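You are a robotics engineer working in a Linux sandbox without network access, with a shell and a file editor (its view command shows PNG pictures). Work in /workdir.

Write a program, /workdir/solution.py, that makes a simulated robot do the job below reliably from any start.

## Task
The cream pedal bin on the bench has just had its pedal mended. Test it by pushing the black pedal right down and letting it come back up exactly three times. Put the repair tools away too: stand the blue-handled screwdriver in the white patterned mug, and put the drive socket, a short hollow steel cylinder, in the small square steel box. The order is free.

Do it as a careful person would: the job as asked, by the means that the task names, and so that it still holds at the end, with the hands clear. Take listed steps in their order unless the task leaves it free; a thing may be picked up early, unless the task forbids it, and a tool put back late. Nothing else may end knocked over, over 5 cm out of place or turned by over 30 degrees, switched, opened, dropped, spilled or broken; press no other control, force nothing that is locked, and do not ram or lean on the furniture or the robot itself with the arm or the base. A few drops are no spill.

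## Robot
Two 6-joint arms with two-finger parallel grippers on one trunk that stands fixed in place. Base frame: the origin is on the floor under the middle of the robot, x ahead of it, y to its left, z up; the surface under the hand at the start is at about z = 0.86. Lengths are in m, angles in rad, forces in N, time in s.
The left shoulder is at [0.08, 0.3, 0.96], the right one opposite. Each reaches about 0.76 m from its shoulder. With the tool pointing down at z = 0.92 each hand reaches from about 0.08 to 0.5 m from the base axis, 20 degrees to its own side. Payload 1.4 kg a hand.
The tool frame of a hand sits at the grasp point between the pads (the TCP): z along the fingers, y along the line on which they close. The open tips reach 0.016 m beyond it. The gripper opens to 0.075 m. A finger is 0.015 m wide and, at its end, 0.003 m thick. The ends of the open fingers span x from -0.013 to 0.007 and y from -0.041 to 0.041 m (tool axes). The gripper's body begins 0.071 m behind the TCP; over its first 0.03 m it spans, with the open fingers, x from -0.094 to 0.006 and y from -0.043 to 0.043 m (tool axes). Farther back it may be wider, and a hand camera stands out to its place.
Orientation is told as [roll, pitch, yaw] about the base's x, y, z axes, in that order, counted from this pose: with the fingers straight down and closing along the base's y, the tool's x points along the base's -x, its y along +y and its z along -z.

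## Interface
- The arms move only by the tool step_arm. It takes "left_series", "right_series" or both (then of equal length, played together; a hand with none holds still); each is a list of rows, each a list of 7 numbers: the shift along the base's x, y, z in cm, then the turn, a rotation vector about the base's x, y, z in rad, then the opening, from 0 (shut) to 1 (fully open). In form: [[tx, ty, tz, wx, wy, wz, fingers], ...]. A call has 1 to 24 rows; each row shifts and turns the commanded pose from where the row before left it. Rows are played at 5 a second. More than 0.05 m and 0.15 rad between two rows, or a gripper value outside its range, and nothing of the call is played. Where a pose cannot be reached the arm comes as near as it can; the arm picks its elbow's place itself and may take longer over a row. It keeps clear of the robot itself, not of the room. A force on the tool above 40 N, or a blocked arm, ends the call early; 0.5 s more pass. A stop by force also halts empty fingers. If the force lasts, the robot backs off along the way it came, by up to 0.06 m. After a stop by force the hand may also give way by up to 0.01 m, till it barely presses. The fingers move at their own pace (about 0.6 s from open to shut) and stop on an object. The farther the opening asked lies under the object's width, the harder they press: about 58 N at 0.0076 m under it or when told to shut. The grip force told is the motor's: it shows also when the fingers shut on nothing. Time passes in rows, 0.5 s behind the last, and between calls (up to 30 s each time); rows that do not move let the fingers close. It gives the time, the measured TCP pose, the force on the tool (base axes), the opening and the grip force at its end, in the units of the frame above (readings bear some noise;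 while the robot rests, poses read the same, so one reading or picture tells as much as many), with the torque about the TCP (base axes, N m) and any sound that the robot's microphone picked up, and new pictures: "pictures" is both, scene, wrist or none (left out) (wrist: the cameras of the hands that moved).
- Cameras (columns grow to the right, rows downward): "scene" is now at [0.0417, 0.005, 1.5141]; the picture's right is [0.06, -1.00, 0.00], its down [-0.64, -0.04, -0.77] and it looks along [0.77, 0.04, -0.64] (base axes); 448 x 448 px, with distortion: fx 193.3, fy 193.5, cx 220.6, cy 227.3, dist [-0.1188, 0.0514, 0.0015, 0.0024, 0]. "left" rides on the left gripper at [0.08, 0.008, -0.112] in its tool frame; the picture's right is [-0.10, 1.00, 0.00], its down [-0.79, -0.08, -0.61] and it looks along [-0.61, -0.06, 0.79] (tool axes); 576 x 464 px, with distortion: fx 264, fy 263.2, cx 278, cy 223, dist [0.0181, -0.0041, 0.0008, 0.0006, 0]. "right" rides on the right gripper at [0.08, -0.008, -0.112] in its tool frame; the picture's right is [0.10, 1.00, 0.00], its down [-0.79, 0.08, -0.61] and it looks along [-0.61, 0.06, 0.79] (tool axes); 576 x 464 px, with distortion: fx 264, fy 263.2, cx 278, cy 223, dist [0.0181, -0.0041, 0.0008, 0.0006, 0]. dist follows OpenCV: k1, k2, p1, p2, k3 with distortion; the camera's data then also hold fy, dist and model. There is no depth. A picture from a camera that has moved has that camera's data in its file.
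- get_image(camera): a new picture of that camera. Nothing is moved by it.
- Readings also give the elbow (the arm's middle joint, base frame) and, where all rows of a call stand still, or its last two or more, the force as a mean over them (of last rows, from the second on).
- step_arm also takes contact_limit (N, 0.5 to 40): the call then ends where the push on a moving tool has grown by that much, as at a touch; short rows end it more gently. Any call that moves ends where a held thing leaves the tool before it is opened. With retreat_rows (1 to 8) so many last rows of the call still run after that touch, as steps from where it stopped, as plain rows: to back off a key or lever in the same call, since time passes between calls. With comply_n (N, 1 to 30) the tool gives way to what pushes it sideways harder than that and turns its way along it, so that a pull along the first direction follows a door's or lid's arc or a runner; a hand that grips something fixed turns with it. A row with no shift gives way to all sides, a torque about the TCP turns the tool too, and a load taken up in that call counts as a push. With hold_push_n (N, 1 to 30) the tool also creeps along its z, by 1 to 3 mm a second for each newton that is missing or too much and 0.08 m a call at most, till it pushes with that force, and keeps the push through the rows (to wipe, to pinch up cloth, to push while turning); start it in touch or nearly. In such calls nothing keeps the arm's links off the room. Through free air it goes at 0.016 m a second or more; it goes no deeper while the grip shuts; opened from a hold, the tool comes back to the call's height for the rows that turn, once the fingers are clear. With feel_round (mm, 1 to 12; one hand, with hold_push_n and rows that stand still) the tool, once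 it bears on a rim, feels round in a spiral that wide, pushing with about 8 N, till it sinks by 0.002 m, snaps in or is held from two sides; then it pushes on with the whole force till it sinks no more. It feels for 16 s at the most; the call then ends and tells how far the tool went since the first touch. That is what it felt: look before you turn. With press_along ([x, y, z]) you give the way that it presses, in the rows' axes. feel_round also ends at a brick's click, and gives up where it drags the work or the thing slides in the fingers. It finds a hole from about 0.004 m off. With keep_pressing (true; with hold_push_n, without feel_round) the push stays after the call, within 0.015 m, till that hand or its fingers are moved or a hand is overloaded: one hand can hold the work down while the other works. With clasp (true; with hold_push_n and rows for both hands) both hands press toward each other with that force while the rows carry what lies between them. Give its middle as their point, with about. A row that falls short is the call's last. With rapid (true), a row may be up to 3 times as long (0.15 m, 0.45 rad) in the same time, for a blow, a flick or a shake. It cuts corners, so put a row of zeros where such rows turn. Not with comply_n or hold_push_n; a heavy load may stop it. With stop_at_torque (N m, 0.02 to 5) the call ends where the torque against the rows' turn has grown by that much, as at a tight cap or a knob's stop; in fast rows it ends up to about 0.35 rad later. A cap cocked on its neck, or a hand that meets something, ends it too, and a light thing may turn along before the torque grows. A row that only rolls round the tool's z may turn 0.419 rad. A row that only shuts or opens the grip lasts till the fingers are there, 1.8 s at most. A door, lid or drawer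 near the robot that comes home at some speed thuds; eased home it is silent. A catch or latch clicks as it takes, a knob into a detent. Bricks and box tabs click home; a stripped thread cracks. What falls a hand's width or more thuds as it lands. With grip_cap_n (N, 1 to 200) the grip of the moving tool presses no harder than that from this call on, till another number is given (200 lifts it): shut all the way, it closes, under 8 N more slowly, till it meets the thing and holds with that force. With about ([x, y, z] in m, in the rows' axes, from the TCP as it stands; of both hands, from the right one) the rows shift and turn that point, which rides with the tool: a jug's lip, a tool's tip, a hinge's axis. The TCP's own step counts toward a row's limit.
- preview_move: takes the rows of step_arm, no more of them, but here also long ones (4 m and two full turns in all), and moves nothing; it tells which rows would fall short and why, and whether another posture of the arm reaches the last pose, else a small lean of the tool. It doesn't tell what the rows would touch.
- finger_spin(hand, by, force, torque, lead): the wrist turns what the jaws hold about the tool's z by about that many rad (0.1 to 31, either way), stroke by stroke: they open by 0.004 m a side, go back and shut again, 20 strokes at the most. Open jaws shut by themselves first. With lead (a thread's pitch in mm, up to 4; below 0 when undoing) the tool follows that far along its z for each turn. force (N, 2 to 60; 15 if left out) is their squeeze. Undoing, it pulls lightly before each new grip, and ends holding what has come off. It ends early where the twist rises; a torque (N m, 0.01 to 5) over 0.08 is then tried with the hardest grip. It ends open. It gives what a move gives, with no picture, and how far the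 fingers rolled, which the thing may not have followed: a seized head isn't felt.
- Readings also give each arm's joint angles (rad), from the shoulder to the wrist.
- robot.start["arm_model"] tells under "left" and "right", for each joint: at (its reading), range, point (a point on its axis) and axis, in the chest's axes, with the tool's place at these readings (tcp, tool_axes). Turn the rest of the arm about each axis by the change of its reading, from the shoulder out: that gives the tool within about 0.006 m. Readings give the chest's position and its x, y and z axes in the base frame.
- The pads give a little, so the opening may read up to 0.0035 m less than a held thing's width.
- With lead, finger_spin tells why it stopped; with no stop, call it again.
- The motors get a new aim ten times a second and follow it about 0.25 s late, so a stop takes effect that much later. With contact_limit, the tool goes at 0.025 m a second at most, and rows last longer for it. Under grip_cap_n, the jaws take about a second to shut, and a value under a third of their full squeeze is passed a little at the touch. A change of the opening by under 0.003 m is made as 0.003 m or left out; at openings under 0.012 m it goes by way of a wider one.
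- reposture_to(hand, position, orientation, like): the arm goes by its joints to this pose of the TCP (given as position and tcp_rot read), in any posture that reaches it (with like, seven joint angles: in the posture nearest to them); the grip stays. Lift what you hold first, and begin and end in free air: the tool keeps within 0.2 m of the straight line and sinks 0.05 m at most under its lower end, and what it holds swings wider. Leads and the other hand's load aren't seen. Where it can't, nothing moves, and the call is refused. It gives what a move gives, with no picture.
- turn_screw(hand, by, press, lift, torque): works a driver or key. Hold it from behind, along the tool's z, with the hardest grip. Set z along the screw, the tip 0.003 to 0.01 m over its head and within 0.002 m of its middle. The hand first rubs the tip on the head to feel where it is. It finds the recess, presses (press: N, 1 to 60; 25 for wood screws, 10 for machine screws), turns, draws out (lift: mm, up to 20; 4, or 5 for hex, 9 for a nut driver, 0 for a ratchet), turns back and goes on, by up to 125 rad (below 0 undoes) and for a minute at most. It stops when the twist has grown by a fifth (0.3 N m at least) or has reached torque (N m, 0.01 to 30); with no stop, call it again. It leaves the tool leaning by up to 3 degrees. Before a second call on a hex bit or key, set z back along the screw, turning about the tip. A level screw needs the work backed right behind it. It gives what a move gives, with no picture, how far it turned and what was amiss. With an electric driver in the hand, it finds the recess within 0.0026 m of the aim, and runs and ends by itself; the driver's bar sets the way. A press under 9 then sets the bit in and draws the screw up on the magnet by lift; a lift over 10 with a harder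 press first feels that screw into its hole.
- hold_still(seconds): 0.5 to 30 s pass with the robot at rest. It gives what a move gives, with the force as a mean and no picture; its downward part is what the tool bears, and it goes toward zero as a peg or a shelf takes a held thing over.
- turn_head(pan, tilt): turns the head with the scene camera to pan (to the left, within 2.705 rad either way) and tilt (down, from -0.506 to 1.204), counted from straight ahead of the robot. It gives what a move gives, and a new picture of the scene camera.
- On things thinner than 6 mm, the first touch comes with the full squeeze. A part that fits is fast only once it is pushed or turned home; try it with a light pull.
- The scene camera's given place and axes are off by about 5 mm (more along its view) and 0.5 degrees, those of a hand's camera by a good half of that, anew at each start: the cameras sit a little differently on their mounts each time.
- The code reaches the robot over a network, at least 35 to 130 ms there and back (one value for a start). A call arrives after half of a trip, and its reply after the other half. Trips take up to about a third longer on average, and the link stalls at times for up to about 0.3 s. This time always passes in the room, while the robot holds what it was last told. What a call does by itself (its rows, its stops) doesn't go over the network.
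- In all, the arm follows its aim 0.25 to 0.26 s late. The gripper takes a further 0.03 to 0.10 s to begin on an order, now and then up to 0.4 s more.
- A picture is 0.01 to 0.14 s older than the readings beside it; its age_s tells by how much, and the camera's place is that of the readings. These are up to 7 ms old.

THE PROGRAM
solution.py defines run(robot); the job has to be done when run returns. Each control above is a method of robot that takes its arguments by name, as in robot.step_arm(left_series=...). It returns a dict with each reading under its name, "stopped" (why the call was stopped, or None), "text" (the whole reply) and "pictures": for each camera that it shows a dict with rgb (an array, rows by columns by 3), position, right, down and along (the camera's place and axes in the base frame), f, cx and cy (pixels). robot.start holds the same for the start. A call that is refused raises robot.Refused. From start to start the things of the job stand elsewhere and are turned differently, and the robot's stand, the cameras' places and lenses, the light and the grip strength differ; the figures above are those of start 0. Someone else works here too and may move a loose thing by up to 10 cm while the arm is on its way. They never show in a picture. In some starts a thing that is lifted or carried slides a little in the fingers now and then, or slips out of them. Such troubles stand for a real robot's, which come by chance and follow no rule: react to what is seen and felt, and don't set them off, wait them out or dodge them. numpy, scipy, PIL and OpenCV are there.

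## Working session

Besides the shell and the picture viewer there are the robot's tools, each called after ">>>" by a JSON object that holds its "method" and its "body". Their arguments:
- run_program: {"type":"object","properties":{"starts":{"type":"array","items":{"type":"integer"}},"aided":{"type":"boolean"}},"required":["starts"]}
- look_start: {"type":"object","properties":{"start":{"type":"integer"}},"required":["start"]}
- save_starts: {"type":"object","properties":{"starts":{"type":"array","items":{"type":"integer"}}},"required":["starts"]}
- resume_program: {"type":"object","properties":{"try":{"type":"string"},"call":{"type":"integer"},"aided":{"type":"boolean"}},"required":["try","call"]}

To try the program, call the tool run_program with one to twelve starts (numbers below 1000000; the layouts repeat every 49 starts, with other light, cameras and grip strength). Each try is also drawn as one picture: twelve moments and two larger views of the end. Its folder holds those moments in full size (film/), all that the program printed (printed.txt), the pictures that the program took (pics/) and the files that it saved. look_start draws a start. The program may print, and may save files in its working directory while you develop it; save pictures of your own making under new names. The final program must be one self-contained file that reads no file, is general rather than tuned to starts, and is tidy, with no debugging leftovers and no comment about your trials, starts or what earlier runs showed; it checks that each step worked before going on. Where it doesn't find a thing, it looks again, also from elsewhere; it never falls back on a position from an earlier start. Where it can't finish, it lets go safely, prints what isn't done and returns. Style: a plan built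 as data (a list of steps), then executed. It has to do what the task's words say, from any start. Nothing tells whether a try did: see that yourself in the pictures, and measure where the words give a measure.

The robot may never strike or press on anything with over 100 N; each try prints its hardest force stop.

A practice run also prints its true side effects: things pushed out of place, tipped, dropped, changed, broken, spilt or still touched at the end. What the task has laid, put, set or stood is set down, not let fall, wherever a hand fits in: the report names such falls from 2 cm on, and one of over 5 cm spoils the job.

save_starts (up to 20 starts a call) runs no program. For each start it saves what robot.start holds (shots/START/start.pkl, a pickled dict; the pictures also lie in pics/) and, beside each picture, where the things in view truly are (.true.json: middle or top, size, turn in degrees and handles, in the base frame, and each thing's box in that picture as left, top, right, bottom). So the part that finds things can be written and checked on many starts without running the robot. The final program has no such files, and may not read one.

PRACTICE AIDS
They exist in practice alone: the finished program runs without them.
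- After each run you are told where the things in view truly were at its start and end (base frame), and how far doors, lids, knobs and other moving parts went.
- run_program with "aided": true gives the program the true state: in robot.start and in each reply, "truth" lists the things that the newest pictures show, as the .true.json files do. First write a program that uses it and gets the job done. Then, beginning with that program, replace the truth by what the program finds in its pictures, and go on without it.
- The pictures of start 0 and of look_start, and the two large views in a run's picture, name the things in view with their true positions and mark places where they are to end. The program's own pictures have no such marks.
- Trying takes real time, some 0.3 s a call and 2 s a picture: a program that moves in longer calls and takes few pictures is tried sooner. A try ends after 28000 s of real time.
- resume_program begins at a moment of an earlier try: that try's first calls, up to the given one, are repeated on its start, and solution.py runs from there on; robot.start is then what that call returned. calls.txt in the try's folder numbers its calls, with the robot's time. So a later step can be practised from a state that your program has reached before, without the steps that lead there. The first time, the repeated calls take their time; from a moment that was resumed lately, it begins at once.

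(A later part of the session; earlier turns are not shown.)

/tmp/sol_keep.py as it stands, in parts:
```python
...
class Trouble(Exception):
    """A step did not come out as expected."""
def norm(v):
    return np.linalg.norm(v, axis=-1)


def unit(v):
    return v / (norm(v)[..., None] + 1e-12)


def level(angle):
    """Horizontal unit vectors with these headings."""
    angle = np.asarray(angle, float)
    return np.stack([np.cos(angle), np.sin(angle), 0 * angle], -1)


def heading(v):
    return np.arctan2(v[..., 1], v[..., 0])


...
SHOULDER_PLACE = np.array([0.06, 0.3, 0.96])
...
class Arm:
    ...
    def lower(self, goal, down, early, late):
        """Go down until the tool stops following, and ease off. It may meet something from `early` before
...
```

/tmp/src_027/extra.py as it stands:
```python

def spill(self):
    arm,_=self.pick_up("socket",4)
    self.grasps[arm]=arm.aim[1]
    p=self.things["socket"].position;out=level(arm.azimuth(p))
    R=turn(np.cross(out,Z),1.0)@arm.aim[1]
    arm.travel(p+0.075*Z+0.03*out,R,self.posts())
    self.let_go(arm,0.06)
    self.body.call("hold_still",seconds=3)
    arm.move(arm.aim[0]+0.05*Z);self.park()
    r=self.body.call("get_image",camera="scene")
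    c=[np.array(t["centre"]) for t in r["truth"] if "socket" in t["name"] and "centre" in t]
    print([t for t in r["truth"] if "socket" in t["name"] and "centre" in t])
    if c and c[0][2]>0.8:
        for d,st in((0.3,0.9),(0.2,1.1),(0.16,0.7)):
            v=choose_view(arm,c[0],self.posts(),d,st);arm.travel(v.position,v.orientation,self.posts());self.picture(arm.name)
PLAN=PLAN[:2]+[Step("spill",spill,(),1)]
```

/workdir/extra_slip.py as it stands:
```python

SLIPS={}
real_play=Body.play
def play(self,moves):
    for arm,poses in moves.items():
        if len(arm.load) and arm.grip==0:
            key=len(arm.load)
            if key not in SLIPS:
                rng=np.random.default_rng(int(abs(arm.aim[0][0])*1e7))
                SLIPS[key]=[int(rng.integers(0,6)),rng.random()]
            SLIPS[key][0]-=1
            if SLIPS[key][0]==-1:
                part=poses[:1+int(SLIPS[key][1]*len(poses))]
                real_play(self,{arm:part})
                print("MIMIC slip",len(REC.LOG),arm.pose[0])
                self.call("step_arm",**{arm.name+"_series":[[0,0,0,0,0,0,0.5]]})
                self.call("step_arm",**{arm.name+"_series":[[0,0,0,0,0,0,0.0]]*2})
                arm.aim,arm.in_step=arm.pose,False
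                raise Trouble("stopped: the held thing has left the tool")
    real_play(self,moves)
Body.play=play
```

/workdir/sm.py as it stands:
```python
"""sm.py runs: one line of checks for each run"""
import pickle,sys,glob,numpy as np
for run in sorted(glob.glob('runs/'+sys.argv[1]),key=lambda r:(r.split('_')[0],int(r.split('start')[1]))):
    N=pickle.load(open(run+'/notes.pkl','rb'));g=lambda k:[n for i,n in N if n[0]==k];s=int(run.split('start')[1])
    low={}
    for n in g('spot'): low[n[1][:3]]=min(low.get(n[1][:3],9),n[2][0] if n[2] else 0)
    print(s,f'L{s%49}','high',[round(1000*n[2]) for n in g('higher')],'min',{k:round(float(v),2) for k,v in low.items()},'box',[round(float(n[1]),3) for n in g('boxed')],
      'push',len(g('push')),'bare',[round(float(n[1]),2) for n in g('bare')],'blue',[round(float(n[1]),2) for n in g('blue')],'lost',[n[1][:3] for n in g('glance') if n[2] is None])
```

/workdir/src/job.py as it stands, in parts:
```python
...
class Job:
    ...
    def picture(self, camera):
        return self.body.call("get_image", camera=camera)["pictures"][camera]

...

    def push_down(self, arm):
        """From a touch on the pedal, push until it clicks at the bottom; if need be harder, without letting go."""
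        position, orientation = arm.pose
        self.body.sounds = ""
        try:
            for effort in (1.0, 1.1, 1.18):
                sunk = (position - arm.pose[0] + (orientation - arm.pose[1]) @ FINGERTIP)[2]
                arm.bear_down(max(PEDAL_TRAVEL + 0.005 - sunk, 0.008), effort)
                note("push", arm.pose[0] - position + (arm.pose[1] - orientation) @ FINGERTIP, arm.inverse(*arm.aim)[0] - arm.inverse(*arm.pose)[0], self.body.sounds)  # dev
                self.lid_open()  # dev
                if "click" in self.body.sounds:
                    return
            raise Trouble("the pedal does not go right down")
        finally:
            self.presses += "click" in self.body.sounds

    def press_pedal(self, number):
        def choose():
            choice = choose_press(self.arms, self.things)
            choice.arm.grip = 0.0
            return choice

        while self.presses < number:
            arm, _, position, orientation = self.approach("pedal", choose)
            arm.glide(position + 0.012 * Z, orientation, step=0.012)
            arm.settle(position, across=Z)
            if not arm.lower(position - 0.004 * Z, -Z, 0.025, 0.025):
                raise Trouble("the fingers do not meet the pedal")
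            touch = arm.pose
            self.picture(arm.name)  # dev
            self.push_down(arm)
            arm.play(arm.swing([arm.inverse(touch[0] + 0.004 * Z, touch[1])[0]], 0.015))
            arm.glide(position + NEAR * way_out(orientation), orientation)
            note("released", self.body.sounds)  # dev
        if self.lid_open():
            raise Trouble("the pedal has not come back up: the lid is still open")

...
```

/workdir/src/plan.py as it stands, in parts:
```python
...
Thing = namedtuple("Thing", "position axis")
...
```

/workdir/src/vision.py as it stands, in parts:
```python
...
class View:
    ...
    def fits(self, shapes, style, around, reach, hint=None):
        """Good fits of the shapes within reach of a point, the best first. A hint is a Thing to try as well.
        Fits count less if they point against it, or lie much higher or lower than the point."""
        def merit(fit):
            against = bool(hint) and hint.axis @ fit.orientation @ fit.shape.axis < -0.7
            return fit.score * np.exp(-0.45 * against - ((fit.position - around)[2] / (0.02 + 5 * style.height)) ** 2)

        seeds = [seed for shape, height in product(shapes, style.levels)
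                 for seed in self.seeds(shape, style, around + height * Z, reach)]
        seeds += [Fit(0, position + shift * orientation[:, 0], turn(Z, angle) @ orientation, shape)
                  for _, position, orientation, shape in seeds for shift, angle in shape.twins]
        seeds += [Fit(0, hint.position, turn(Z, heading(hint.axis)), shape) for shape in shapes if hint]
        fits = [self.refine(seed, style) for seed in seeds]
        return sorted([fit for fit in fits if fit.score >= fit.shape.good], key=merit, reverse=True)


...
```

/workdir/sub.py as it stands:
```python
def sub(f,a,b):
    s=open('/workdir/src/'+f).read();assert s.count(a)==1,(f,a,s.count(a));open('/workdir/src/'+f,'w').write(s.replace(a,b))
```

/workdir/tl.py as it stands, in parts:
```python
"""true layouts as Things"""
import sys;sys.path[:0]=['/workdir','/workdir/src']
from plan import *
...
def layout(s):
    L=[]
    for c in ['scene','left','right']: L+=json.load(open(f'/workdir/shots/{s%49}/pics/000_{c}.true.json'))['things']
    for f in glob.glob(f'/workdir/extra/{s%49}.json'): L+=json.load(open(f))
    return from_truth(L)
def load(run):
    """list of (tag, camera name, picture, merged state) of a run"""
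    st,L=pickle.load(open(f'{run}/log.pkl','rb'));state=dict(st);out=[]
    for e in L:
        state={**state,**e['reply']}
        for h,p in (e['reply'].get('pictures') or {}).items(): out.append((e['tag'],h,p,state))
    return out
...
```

```bash
cd /workdir && export OMP_NUM_THREADS=1 OPENBLAS_NUM_THREADS=1 && cat > /tmp/e10.py <<'E'
import sys;sys.path.insert(0,'/workdir')
from sub import sub
sub('vision.py','''        Fits count less if they point against it, or lie much higher or lower than the point."""''',
'''        Fits count less if they point against it, lean, or lie much higher or lower than the point.
        To a sagging hand, things seem a little higher than they are."""''')
sub('vision.py','''            return fit.score * np.exp(-0.45 * against - ((fit.position - around)[2] / (0.02 + 5 * style.height)) ** 2)''',
'''            rise = ((fit.position - around)[2] - style.height) / (0.02 + 5 * style.height)
            lean = norm(fit.orientation[:2, 2]) / 0.25
            return fit.score * np.exp(-0.45 * against - rise ** 2 - lean ** 2)''')
E
python /tmp/e10.py; cat > /tmp/tm.py <<'E'
import sys;sys.path.insert(0,'/workdir')
from tl import *
np.set_printoptions(precision=3,suppress=True,linewidth=200)
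for run in sorted(glob.glob('runs/'+sys.argv[1])):
    s=int(run.split('start')[1]);st,L=pickle.load(open(run+'/log.pkl','rb'));N=pickle.load(open(run+'/notes.pkl','rb'));mug=layout(s)['mug'].position
    i0,n=[(i,n) for i,n in N if n[0]=='choice' and n[1]=='mug'][-1];cost,arm,p,R=n[2];out=level(heading(mug-SHOULDER_PLACE*[1,1 if arm=='left' else -1,1]))
    hold=Thing(*[n for i,n in N if n[0]=='grasp'][-1][-1]);down=R@unit(hold.axis*[1,0,1]);o=f'{s} reach {norm((np.abs(mug)-SHOULDER_PLACE)[:2]):.2f} lean {-down@out:.2f}'
    k=0
    for e in L[i0:]:
        if e['control']=='get_image' and k<2:
            k+=1;tr=e['reply'].get('truth');tr=tr if isinstance(tr,list) else sum([v if isinstance(v,list) else v['things'] for v in tr.values()],[])
            for t in tr:
                if 'screwdriver' in t['name'] and 'goal' not in t['name']:
                    c=np.array(t['centre']);a=np.radians(t['tilt']);d=level(np.radians(t['yaw']))*np.cos(a)-Z*abs(np.sin(a));tip=c+0.085*d-mug
                    B=np.array([out,np.cross(Z,out),Z]);o+=f' | mid {B@(c-mug)} tip {B@tip} tilt {t["tilt"]}';break
    print(o)
E
python /tmp/tm.py '042*'
```

```text
1032 reach 0.50 lean 0.10 | mid [-0.009 -0.001  0.218] tip [-0.017  0.003  0.133] tilt 84 | mid [-0.017 -0.001  0.091] tip [-0.02   0.002  0.006] tilt 87
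1041 reach 0.56 lean 0.10 | mid [-0.     0.001  0.224] tip [-0.012  0.001  0.14 ] tilt 82 | mid [-0.008  0.002  0.091] tip [-0.017  0.002  0.006] tilt 84
1045 reach 0.67 lean 0.10 | mid [0.016 0.002 0.201] tip [0.004 0.006 0.117] tilt 81 | mid [0.007 0.002 0.091] tip [-0.002  0.007  0.007] tilt 83
1048 reach 0.59 lean 0.00 | mid [-0.01  -0.001  0.212] tip [-0.011 -0.002  0.127] tilt 89 | mid [-0.006  0.     0.091] tip [-0.006  0.002  0.006] tilt 91
1055 reach 0.52 lean 0.00 | mid [0.003 0.003 0.221] tip [0.    0.005 0.136] tilt 88 | mid [0.006 0.001 0.091] tip [0.006 0.001 0.006] tilt 90
1056 reach 0.65 lean -0.10 | mid [-0.01   0.001  0.221] tip [-0.014  0.003  0.136] tilt 93 | mid [ 0.012 -0.     0.091] tip [0.004 0.003 0.006] tilt 96
1057 reach 0.47 lean -0.00 | mid [ 0.003 -0.004  0.219] tip [ 0.001 -0.003  0.134] tilt 88 | mid [ 0.007 -0.004  0.091] tip [ 0.007 -0.004  0.006] tilt 90
1059 reach 0.62 lean 0.10 | mid [0.003 0.005 0.219] tip [-0.005  0.009  0.134] tilt 84 | mid [-0.008  0.002  0.091] tip [-0.013  0.005  0.006] tilt 86
1062 reach 0.61 lean 0.10 | mid [ 0.004 -0.006  0.219] tip [-0.007 -0.007  0.135] tilt 82 | mid [-0.005 -0.005  0.091] tip [-0.014 -0.006  0.006] tilt 84
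1069 reach 0.66 lean 0.10 | mid [-0.01   0.01   0.226] tip [-0.019  0.013  0.141] tilt 84 | mid [-0.021  0.005  0.091] tip [-0.025  0.007  0.006] tilt 87
```

```bash
cd /workdir && python build.py dev; python -c "
for l in (19,36,46,13,7,43,41,10,31,32): print(l,1078+l,end='; ')"
```

```text
1398 lines
19 1097; 36 1114; 46 1124; 13 1091; 7 1085; 43 1121; 41 1119; 10 1088; 31 1109; 32 1110; 
```

>>> {"method": "run_program", "body": {"starts": [1048,1097,1146,1114,1124,1091,1085,1121,1119,1088]}}

```text
start 1048: the program ran to its end; ended at 209 s after 158 calls; force stops 0; side effects: none; picture: runs/043_start1048/film.png
truly, at the start (base frame, m): pedal middle [0.75, -0.037, 0.899], turned to -0.0 degrees (shut 0.0, open 6.0); 70 mm blue screwdriver middle [0.578, 0.166, 0.873], turned 114.0 degrees; site mug top [0.647, 0.327, 0.866], turned 102.0 degrees; 19 mm drive socket middle [0.68, -0.014, 0.875], turned 146.0 degrees; steel back box top [0.582, -0.279, 0.863], turned 85.0 degrees; steel back box middle [0.582, -0.279, 0.872], turned 85.0 degrees; patterned mug middle [0.643, 0.345, 0.913], turned 102.0 degrees; stud finder middle [0.66, 0.62, 0.874], turned -80.0 degrees; voltage pen middle [0.811, -0.375, 0.87], turned 85.0 degrees; voltage pen switch middle [0.806, -0.428, 0.884], turned to -0.0 degrees (shut 0.0, open 40.0)
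truly, at the end (base frame, m): pedal middle [0.75, -0.037, 0.899], turned to -0.0 degrees (shut 0.0, open 6.0); 70 mm blue screwdriver middle [0.657, 0.334, 0.943], turned -152.0 degrees; site mug top [0.647, 0.327, 0.866], turned 102.0 degrees; 19 mm drive socket middle [0.581, -0.278, 0.879], turned 130.0 degrees; steel back box top [0.582, -0.279, 0.863], turned 85.0 degrees
truly, parts that move: pedal turns from 0 (shut) to 6 (open) degrees: -0 at the start, -0 to 6.5 on the way, -0 at the end; voltage pen switch turns from 0 (shut) to 40 (open) degrees: -0 at the start, -0 to -0 on the way, -0 at the end; pedal bin lid turns from 0 (shut) to 94 (open) degrees: -0 at the start, -0 to 24.2 on the way, -0 at the end; stud finder switch turns from 0 (shut) to 40 (open) degrees: -0 at the start, -0 to -0 on the way, -0 at the end
All done.

start 1097: the program ran to its end; ended at 230 s after 175 calls; force stops 0; side effects: none; picture: runs/043_start1097/film.png
truly, at the start (base frame, m): pedal middle [0.75, -0.037, 0.899], turned to -0.0 degrees (shut 0.0, open 6.0); 70 mm blue screwdriver middle [0.578, 0.166, 0.873], turned 114.0 degrees; site mug top [0.647, 0.327, 0.866], turned 102.0 degrees; 19 mm drive socket middle [0.68, -0.014, 0.875], turned 146.0 degrees; steel back box top [0.582, -0.279, 0.863], turned 85.0 degrees; steel back box middle [0.582, -0.279, 0.872], turned 85.0 degrees; patterned mug middle [0.643, 0.345, 0.913], turned 102.0 degrees; stud finder middle [0.66, 0.62, 0.874], turned -80.0 degrees; voltage pen middle [0.811, -0.375, 0.87], turned 85.0 degrees
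truly, at the end (base frame, m): pedal middle [0.75, -0.037, 0.899], turned to -0.0 degrees (shut 0.0, open 6.0); 70 mm blue screwdriver middle [0.657, 0.335, 0.942], turned -150.0 degrees; site mug top [0.647, 0.327, 0.866], turned 102.0 degrees; 19 mm drive socket middle [0.594, -0.281, 0.879], turned 116.0 degrees; steel back box top [0.582, -0.279, 0.863], turned 85.0 degrees
truly, parts that move: pedal turns from 0 (shut) to 6 (open) degrees: -0 at the start, -0 to 6.5 on the way, -0 at the end; pedal bin lid turns from 0 (shut) to 94 (open) degrees: -0 at the start, -0 to 32.3 on the way, -0 at the end; voltage pen switch turns from 0 (shut) to 40 (open) degrees: -0 at the start, -0 to -0 on the way, -0 at the end; stud finder switch turns from 0 (shut) to 40 (open) degrees: -0 at the start, -0 to -0 on the way, -0 at the end
All done.

start 1146: the program ran to its end; ended at 198 s after 155 calls; force stops 0; side effects: none; picture: runs/043_start1146/film.png
truly, at the start (base frame, m): pedal middle [0.75, -0.037, 0.899], turned to -0.0 degrees (shut 0.0, open 6.0); 70 mm blue screwdriver middle [0.578, 0.166, 0.873], turned 114.0 degrees; site mug top [0.647, 0.327, 0.866], turned 102.0 degrees; 19 mm drive socket middle [0.68, -0.014, 0.875], turned 146.0 degrees; steel back box top [0.582, -0.279, 0.863], turned 85.0 degrees; steel back box middle [0.582, -0.279, 0.872], turned 85.0 degrees; patterned mug middle [0.643, 0.345, 0.913], turned 102.0 degrees; stud finder switch middle [0.658, 0.62, 0.893], turned to -0.0 degrees (shut 0.0, open 40.0); stud finder middle [0.66, 0.62, 0.874], turned -80.0 degrees; voltage pen middle [0.811, -0.375, 0.87], turned 85.0 degrees
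truly, at the end (base frame, m): pedal middle [0.75, -0.037, 0.899], turned to -0.0 degrees (shut 0.0, open 6.0); 70 mm blue screwdriver middle [0.66, 0.329, 0.943], turned -171.0 degrees; site mug top [0.647, 0.327, 0.866], turned 102.0 degrees; 19 mm drive socket middle [0.586, -0.278, 0.879], turned 113.0 degrees; steel back box top [0.582, -0.279, 0.863], turned 85.0 degrees
truly, parts that move: pedal turns from 0 (shut) to 6 (open) degrees: -0 at the start, -0 to 6.5 on the way, -0 at the end; stud finder switch turns from 0 (shut) to 40 (open) degrees: -0 at the start, -0 to -0 on the way, -0 at the end; pedal bin lid turns from 0 (shut) to 94 (open) degrees: -0 at the start, -0 to 24.9 on the way, -0 at the end; voltage pen switch turns from 0 (shut) to 40 (open) degrees: -0 at the start, -0 to -0 on the way, -0 at the end
All done.

start 1114: the program ran to its end; ended at 161 s after 127 calls; force stops 0; side effects: none; picture: runs/043_start1114/film.png
truly, at the start (base frame, m): pedal middle [0.686, -0.1, 0.899], turned to -0.0 degrees (shut 0.0, open 6.0); 70 mm blue screwdriver middle [0.45, 0.077, 0.873], turned -118.0 degrees; site mug top [0.712, 0.161, 0.866], turned -77.0 degrees; 19 mm drive socket middle [0.573, -0.158, 0.875], turned 83.0 degrees; steel back box middle [0.595, -0.345, 0.872], turned 166.0 degrees; stud finder switch middle [0.508, 0.52, 0.893], turned to -0.0 degrees (shut 0.0, open 40.0); stud finder middle [0.51, 0.52, 0.874], turned -80.0 degrees; patterned mug middle [0.716, 0.143, 0.913], turned -77.0 degrees; voltage pen middle [0.747, -0.438, 0.87], turned 85.0 degrees; voltage pen switch middle [0.742, -0.491, 0.884], turned to -0.0 degrees (shut 0.0, open 40.0)
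truly, at the end (base frame, m): pedal middle [0.686, -0.1, 0.899], turned to -0.0 degrees (shut 0.0, open 6.0); 70 mm blue screwdriver middle [0.724, 0.158, 0.942], turned 174.0 degrees; site mug top [0.712, 0.161, 0.866], turned -77.0 degrees; 19 mm drive socket middle [0.592, -0.347, 0.879], turned 84.0 degrees; steel back box top [0.595, -0.345, 0.863], turned 166.0 degrees; stud finder switch middle [0.508, 0.52, 0.893], turned to -0.0 degrees (shut 0.0, open 40.0); stud finder middle [0.51, 0.52, 0.874], turned -80.0 degrees; steel back box middle [0.595, -0.345, 0.872], turned 166.0 degrees
truly, parts that move: pedal turns from 0 (shut) to 6 (open) degrees: -0 at the start, -0 to 6.5 on the way, -0 at the end; stud finder switch turns from 0 (shut) to 40 (open) degrees: -0 at the start, -0 to -0 on the way, -0 at the end; voltage pen switch turns from 0 (shut) to 40 (open) degrees: -0 at the start, -0 to -0 on the way, -0 at the end; pedal bin lid turns from 0 (shut) to 94 (open) degrees: -0 at the start, -0 to 17 on the way, -0 at the end; wall screw slides from 0 (shut) to 20 (open) mm: 0 at the start, 0 to 0 on the way, 0 at the end
All done.

start 1124: the program ran to its end; ended at 178 s after 140 calls; force stops 0; side effects: none; picture: runs/043_start1124/film.png
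truly, at the start (base frame, m): pedal middle [0.55, 0.092, 0.899], turned to -0.0 degrees (shut 0.0, open 6.0); 70 mm blue screwdriver middle [0.451, 0.291, 0.873], turned -77.0 degrees; site mug top [0.539, 0.449, 0.866], turned 9.0 degrees; 19 mm drive socket middle [0.501, 0.07, 0.875], turned 53.0 degrees; steel back box top [0.463, -0.194, 0.863], turned 93.0 degrees; steel back box middle [0.463, -0.194, 0.872], turned 93.0 degrees; patterned mug middle [0.557, 0.452, 0.913], turned 9.0 degrees; voltage pen middle [0.611, -0.246, 0.87], turned 85.0 degrees; pedal bin middle [0.7, 0.092, 1.032], turned -90.0 degrees
truly, at the end (base frame, m): pedal middle [0.55, 0.092, 0.899], turned to -0.0 degrees (shut 0.0, open 6.0); 70 mm blue screwdriver middle [0.551, 0.453, 0.942], turned -152.0 degrees; site mug top [0.539, 0.449, 0.866], turned 9.0 degrees; 19 mm drive socket middle [0.473, -0.197, 0.879], turned 65.0 degrees; steel back box top [0.467, -0.195, 0.863], turned 93.0 degrees; stud finder middle [0.46, 0.57, 0.874], turned -80.0 degrees; patterned mug middle [0.557, 0.452, 0.913], turned 9.0 degrees; extractor nozzle middle [0.401, 0.877, 0.889], turned 1.0 degrees; laser stand crank middle [0.528, 0.87, 1.023], turned to -0.0 degrees (shut 0.0, open 1080.0)
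truly, parts that move: pedal turns from 0 (shut) to 6 (open) degrees: -0 at the start, -0 to 6.5 on the way, -0 at the end; pedal bin lid turns from 0 (shut) to 94 (open) degrees: -0 at the start, -0 to 24.8 on the way, -0 at the end; laser stand crank turns from 0 (shut) to 1080 (open) degrees: -0 at the start, -0 to -0 on the way, -0 at the end; voltage pen switch turns from 0 (shut) to 40 (open) degrees: -0 at the start, -0 to -0 on the way, -0 at the end; stud finder switch turns from 0 (shut) to 40 (open) degrees: -0 at the start, -0 to -0 on the way, -0 at the end; laser switch turns from 0 (shut) to 40 (open) degrees: -0 at the start, -0 to -0 on the way, -0 at the end; laser head slides from 0 (shut) to 60 (open) mm: -0 at the start, -0 to -0 on the way, -0 at the end
All done.

start 1091: the program ran to its end; ended at 205 s after 153 calls; force stops 0; side effects: none; picture: runs/043_start1091/film.png
truly, at the start (base frame, m): pedal middle [0.6, 0.07, 0.899], turned to -0.0 degrees (shut 0.0, open 6.0); 70 mm blue screwdriver middle [0.465, 0.305, 0.873], turned 101.0 degrees; site mug top [0.566, 0.276, 0.866], turned 77.0 degrees; 19 mm drive socket middle [0.53, -0.054, 0.875], turned 100.0 degrees; steel back box top [0.491, -0.139, 0.863], turned 152.0 degrees; patterned mug middle [0.57, 0.294, 0.913], turned 77.0 degrees; steel back box middle [0.491, -0.139, 0.872], turned 152.0 degrees; voltage pen middle [0.661, -0.268, 0.87], turned 85.0 degrees; stud finder middle [0.51, 0.57, 0.874], turned -80.0 degrees; pedal bin middle [0.75, 0.07, 1.032], turned -90.0 degrees
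truly, at the end (base frame, m): pedal middle [0.6, 0.07, 0.899], turned to -0.0 degrees (shut 0.0, open 6.0); 70 mm blue screwdriver middle [0.579, 0.275, 0.942], turned 162.0 degrees; 19 mm drive socket middle [0.489, -0.137, 0.879], turned 87.0 degrees; steel back box top [0.491, -0.139, 0.863], turned 152.0 degrees; stud finder middle [0.51, 0.57, 0.874], turned -80.0 degrees; extractor nozzle middle [0.451, 0.877, 0.889], turned 1.0 degrees
truly, parts that move: pedal turns from 0 (shut) to 6 (open) degrees: -0 at the start, -0 to 6.5 on the way, -0 at the end; pedal bin lid turns from 0 (shut) to 94 (open) degrees: -0 at the start, -0 to 26 on the way, -0 at the end; stud finder switch turns from 0 (shut) to 40 (open) degrees: -0 at the start, -0 to -0 on the way, -0 at the end; voltage pen switch turns from 0 (shut) to 40 (open) degrees: -0 at the start, -0 to -0 on the way, -0 at the end
All done.

start 1085: the program ran to its end; ended at 204 s after 155 calls; force stops 0; side effects: none; picture: runs/043_start1085/film.png
truly, at the start (base frame, m): pedal middle [0.669, -0.05, 0.899], turned to -0.0 degrees (shut 0.0, open 6.0); 70 mm blue screwdriver middle [0.585, 0.156, 0.873], turned -116.0 degrees; site mug top [0.704, 0.178, 0.866], turned -20.0 degrees; 19 mm drive socket middle [0.455, -0.108, 0.875], turned 178.0 degrees; steel back box middle [0.625, -0.397, 0.872], turned 132.0 degrees; stud finder middle [0.51, 0.57, 0.874], turned -80.0 degrees; patterned mug middle [0.721, 0.172, 0.913], turned -20.0 degrees; voltage pen middle [0.73, -0.388, 0.87], turned 85.0 degrees
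truly, at the end (base frame, m): pedal middle [0.669, -0.05, 0.899], turned to -0.0 degrees (shut 0.0, open 6.0); 70 mm blue screwdriver middle [0.692, 0.183, 0.943], turned -36.0 degrees; site mug top [0.704, 0.178, 0.866], turned -20.0 degrees; 19 mm drive socket middle [0.625, -0.4, 0.879], turned 148.0 degrees; steel back box top [0.627, -0.398, 0.863], turned 132.0 degrees; stud finder switch middle [0.508, 0.57, 0.893], turned to -0.0 degrees (shut 0.0, open 40.0); stud finder middle [0.51, 0.57, 0.874], turned -80.0 degrees
truly, parts that move: pedal turns from 0 (shut) to 6 (open) degrees: -0 at the start, -0 to 6.5 on the way, -0 at the end; stud finder switch turns from 0 (shut) to 40 (open) degrees: -0 at the start, -0 to -0 on the way, -0 at the end; voltage pen switch turns from 0 (shut) to 40 (open) degrees: -0 at the start, -0 to -0 on the way, -0 at the end; pedal bin lid turns from 0 (shut) to 94 (open) degrees: -0 at the start, -0 to 33.9 on the way, -0 at the end; wall screw slides from 0 (shut) to 20 (open) mm: 0 at the start, 0 to 0 on the way, 0 at the end
All done.

start 1121: the program ran to its end; ended at 172 s after 128 calls; force stops 0; side effects: none; picture: runs/043_start1121/film.png
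truly, at the start (base frame, m): pedal middle [0.734, -0.05, 0.899], turned to -0.0 degrees (shut 0.0, open 6.0); 70 mm blue screwdriver middle [0.531, 0.094, 0.873], turned 46.0 degrees; site mug top [0.748, 0.239, 0.866], turned 160.0 degrees; 19 mm drive socket middle [0.663, -0.097, 0.875], turned 82.0 degrees; steel back box top [0.571, -0.235, 0.863], turned 118.0 degrees; steel back box middle [0.571, -0.235, 0.872], turned 118.0 degrees; stud finder middle [0.51, 0.57, 0.874], turned -80.0 degrees; patterned mug middle [0.73, 0.245, 0.913], turned 160.0 degrees; voltage pen middle [0.795, -0.388, 0.87], turned 85.0 degrees; voltage pen switch middle [0.79, -0.441, 0.884], turned to -0.0 degrees (shut 0.0, open 40.0)
truly, at the end (base frame, m): pedal middle [0.734, -0.05, 0.899], turned to -0.0 degrees (shut 0.0, open 6.0); 70 mm blue screwdriver middle [0.735, 0.241, 0.942], turned -2.0 degrees; site mug top [0.748, 0.239, 0.866], turned 160.0 degrees; 19 mm drive socket middle [0.581, -0.235, 0.879], turned 65.0 degrees; steel back box top [0.571, -0.235, 0.863], turned 117.0 degrees; stud finder middle [0.51, 0.57, 0.874], turned -80.0 degrees; extractor nozzle middle [0.451, 0.877, 0.889], turned 1.0 degrees
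truly, parts that move: pedal turns from 0 (shut) to 6 (open) degrees: -0 at the start, -0 to 6.5 on the way, -0 at the end; voltage pen switch turns from 0 (shut) to 40 (open) degrees: -0 at the start, -0 to -0 on the way, -0 at the end; pedal bin lid turns from 0 (shut) to 94 (open) degrees: -0 at the start, -0 to 37.9 on the way, -0 at the end; wall screw slides from 0 (shut) to 20 (open) mm: 0 at the start, 0 to 0 on the way, 0 at the end
All done.

start 1119: the program ran to its end; ended at 199 s after 154 calls; force stops 0; side effects: none; picture: runs/043_start1119/film.png
truly, at the start (base frame, m): pedal middle [0.734, -0.05, 0.899], turned to -0.0 degrees (shut 0.0, open 6.0); 70 mm blue screwdriver middle [0.524, 0.096, 0.873], turned 113.0 degrees; site mug top [0.732, 0.352, 0.866], turned 163.0 degrees; 19 mm drive socket middle [0.494, -0.146, 0.875], turned 103.0 degrees; steel back box top [0.676, -0.378, 0.863], turned -155.0 degrees; steel back box middle [0.676, -0.378, 0.872], turned -155.0 degrees; patterned mug middle [0.714, 0.357, 0.913], turned 163.0 degrees; voltage pen middle [0.795, -0.388, 0.87], turned 85.0 degrees; voltage pen switch middle [0.79, -0.441, 0.884], turned to -0.0 degrees (shut 0.0, open 40.0)
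truly, at the end (base frame, m): pedal middle [0.734, -0.05, 0.899], turned to -0.0 degrees (shut 0.0, open 6.0); 70 mm blue screwdriver middle [0.742, 0.344, 0.942], turned 154.0 degrees; site mug top [0.732, 0.352, 0.866], turned 163.0 degrees; 19 mm drive socket middle [0.677, -0.381, 0.879], turned 78.0 degrees; steel back box top [0.676, -0.378, 0.863], turned -155.0 degrees; stud finder middle [0.51, 0.57, 0.874], turned -80.0 degrees; extractor nozzle middle [0.451, 0.877, 0.889], turned 1.0 degrees
truly, parts that move: pedal turns from 0 (shut) to 6 (open) degrees: -0 at the start, -0 to 6.5 on the way, -0 at the end; voltage pen switch turns from 0 (shut) to 40 (open) degrees: -0 at the start, -0 to -0 on the way, -0 at the end; pedal bin lid turns from 0 (shut) to 94 (open) degrees: -0 at the start, -0 to 39.4 on the way, -0 at the end; wall screw slides from 0 (shut) to 20 (open) mm: 0 at the start, 0 to 0 on the way, 0 at the end
All done.

start 1088: the program ran to its end; ended at 183 s after 128 calls; force stops 0; side effects: none; picture: runs/043_start1088/film.png
truly, at the start (base frame, m): pedal middle [0.6, -0.001, 0.899], turned to -0.0 degrees (shut 0.0, open 6.0); 70 mm blue screwdriver middle [0.55, 0.13, 0.873], turned 61.0 degrees; 19 mm drive socket middle [0.545, -0.041, 0.875], turned -116.0 degrees; steel back box top [0.595, -0.248, 0.863], turned -179.0 degrees; patterned mug middle [0.539, 0.313, 0.913], turned -128.0 degrees; steel back box middle [0.595, -0.248, 0.872], turned -179.0 degrees; voltage pen middle [0.661, -0.339, 0.87], turned 85.0 degrees; stud finder middle [0.51, 0.57, 0.874], turned -80.0 degrees
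truly, at the end (base frame, m): pedal middle [0.6, -0.001, 0.899], turned to -0.0 degrees (shut 0.0, open 6.0); 70 mm blue screwdriver middle [0.562, 0.331, 0.942], turned -159.0 degrees; 19 mm drive socket middle [0.598, -0.251, 0.879], turned -132.0 degrees; steel back box top [0.595, -0.248, 0.863], turned -179.0 degrees; stud finder middle [0.51, 0.57, 0.874], turned -80.0 degrees; extractor nozzle middle [0.451, 0.877, 0.889], turned 1.0 degrees; patterned mug middle [0.538, 0.313, 0.913], turned -128.0 degrees
truly, parts that move: pedal turns from 0 (shut) to 6 (open) degrees: -0 at the start, -0 to 6.5 on the way, -0 at the end; pedal bin lid turns from 0 (shut) to 94 (open) degrees: -0 at the start, -0 to 22.8 on the way, -0 at the end; voltage pen switch turns from 0 (shut) to 40 (open) degrees: -0 at the start, -0 to -0 on the way, -0 at the end; stud finder switch turns from 0 (shut) to 40 (open) degrees: -0 at the start, -0 to -0 on the way, -0 at the end
All done.
```

```bash
cd /workdir && export OMP_NUM_THREADS=1 OPENBLAS_NUM_THREADS=1 && rm -rf keep/src_043 && cp -r src keep/src_043 && python sm.py '043*' | cut -c1-230; python - <<'E'
import pickle,glob,collections,numpy as np
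C=collections.Counter();S=collections.Counter();odd=[];touch=[]
for run in sorted(glob.glob('runs/0[34]*/log.pkl')):
    st,L=pickle.load(open(run,'rb'));N=pickle.load(open(run.replace('log','notes'),'rb'))
    strokes={i+1 for i,n in N if n[0]=='stroke'};k=0
    for i,e in enumerate(L):
        h=e['reply'].get('heard')
        if h:
            S[str(h),i+1 in strokes]+=1;k+=str(h).count('click')
            if 'click' in str(h) and i+1 not in strokes: odd.append((run,i+1,h))
    C[k,len(strokes)]+=1
    for j,(i,n) in enumerate(N):
        if n[0]=='stroke' and N[j-1][1][0]=='lower': touch.append(N[j-1][1][3])
print(C,S,odd,np.percentile(touch,[0,5,50,95,100]).round(4))
E
```

```text
1048 L19 high [3, 2, -1] min {'soc': 0.5, 'box': 0.48, 'ped': 0.35, 'scr': 0.38, 'mug': 0.34} box [0.066] push 3 bare [0.0] blue [0.1] lost ['soc', 'soc', 'soc', 'soc', 'soc']
1085 L7 high [2, -2, 0] min {'soc': 0.53, 'box': 0.32, 'ped': 0.35, 'scr': 0.65, 'mug': 0.5} box [0.065] push 3 bare [0.0] blue [0.19] lost []
1088 L10 high [0, 2] min {'soc': 0.5, 'box': 0.35, 'ped': 0.28, 'scr': 0.6, 'mug': 0.36} box [0.061] push 3 bare [0.0] blue [0.09] lost []
1091 L13 high [2, -1, 2] min {'soc': 0.54, 'box': 0.3, 'ped': 0.35, 'scr': 0.49, 'mug': 0.31} box [0.09] push 3 bare [0.0] blue [0.08] lost []
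1097 L19 high [3, 2, 3, -1] min {'soc': 0.46, 'box': 0.51, 'ped': 0.36, 'scr': 0.4, 'mug': 0.4} box [0.069] push 3 bare [0.0] blue [0.09] lost []
1114 L36 high [-2, -2] min {'soc': 0.6, 'box': 0.39, 'ped': 0.36, 'scr': 0.61, 'mug': 0.39} box [0.092] push 3 bare [0.0] blue [0.05] lost []
1119 L41 high [5, 3, 1] min {'soc': 0.46, 'box': 0.32, 'ped': 0.36, 'scr': 0.49, 'mug': 0.3} box [0.055] push 3 bare [0.0] blue [0.05] lost []
1121 L43 high [7, 1] min {'soc': 0.6, 'box': 0.33, 'ped': 0.4, 'scr': 0.75, 'mug': 0.43} box [0.058] push 3 bare [0.0] blue [0.22] lost []
1124 L46 high [3, -2] min {'soc': 0.33, 'box': 0.47, 'ped': 0.39, 'scr': 0.61, 'mug': 0.29} box [0.063] push 3 bare [0.0] blue [0.07] lost ['mug', 'mug', 'mug']
1146 L19 high [0, 4, 5] min {'soc': 0.5, 'box': 0.44, 'ped': 0.34, 'scr': 0.38, 'mug': 0.46} box [0.066] push 3 bare [0.0] blue [0.08] lost []
Counter({(3, 3): 95, (0, 0): 13, (3, 4): 1}) Counter({('thud', False): 293, ('click', True): 288, ('thud, thud', False): 2, ('thud', True): 1}) [] [-0.0063 -0.0002  0.0039  0.0093  0.0138]
```

```bash
cd /workdir && cat > /tmp/e11.py <<'E'
import sys;sys.path.insert(0,'/workdir')
from sub import sub
sub('job.py','''    def push_down(self, arm):
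        """From a touch on the pedal, push until it clicks at the bottom; if need be harder, without letting go."""
        position, orientation = arm.pose
        self.body.sounds = ""
        try:
            for effort''','''    def push_down(self, arm, top):
        """Feel for the pedal, and push until it clicks at the bottom; if need be harder, without letting go.
        A click counts as a press even if the push is cut short. Gives the pose of the first touch."""
        self.body.sounds = ""
        try:
            if not arm.lower(top - 0.004 * Z, -Z, 0.025, 0.025):
                raise Trouble("the fingers do not meet the pedal")
            position, orientation = arm.pose
            for effort''')
sub('job.py','''                if "click" in self.body.sounds:
                    return
''','''                if "click" in self.body.sounds:
                    return position, orientation
''')
sub('job.py','''            if not arm.lower(position - 0.004 * Z, -Z, 0.025, 0.025):
                raise Trouble("the fingers do not meet the pedal")
            touch = arm.pose
            self.picture(arm.name)  # dev
            self.push_down(arm)
''','''            touch = self.push_down(arm, position)
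''')
E
python /tmp/e11.py && cp extra_slip.py src/extra.py && python build.py dev
```

```text
1418 lines
```

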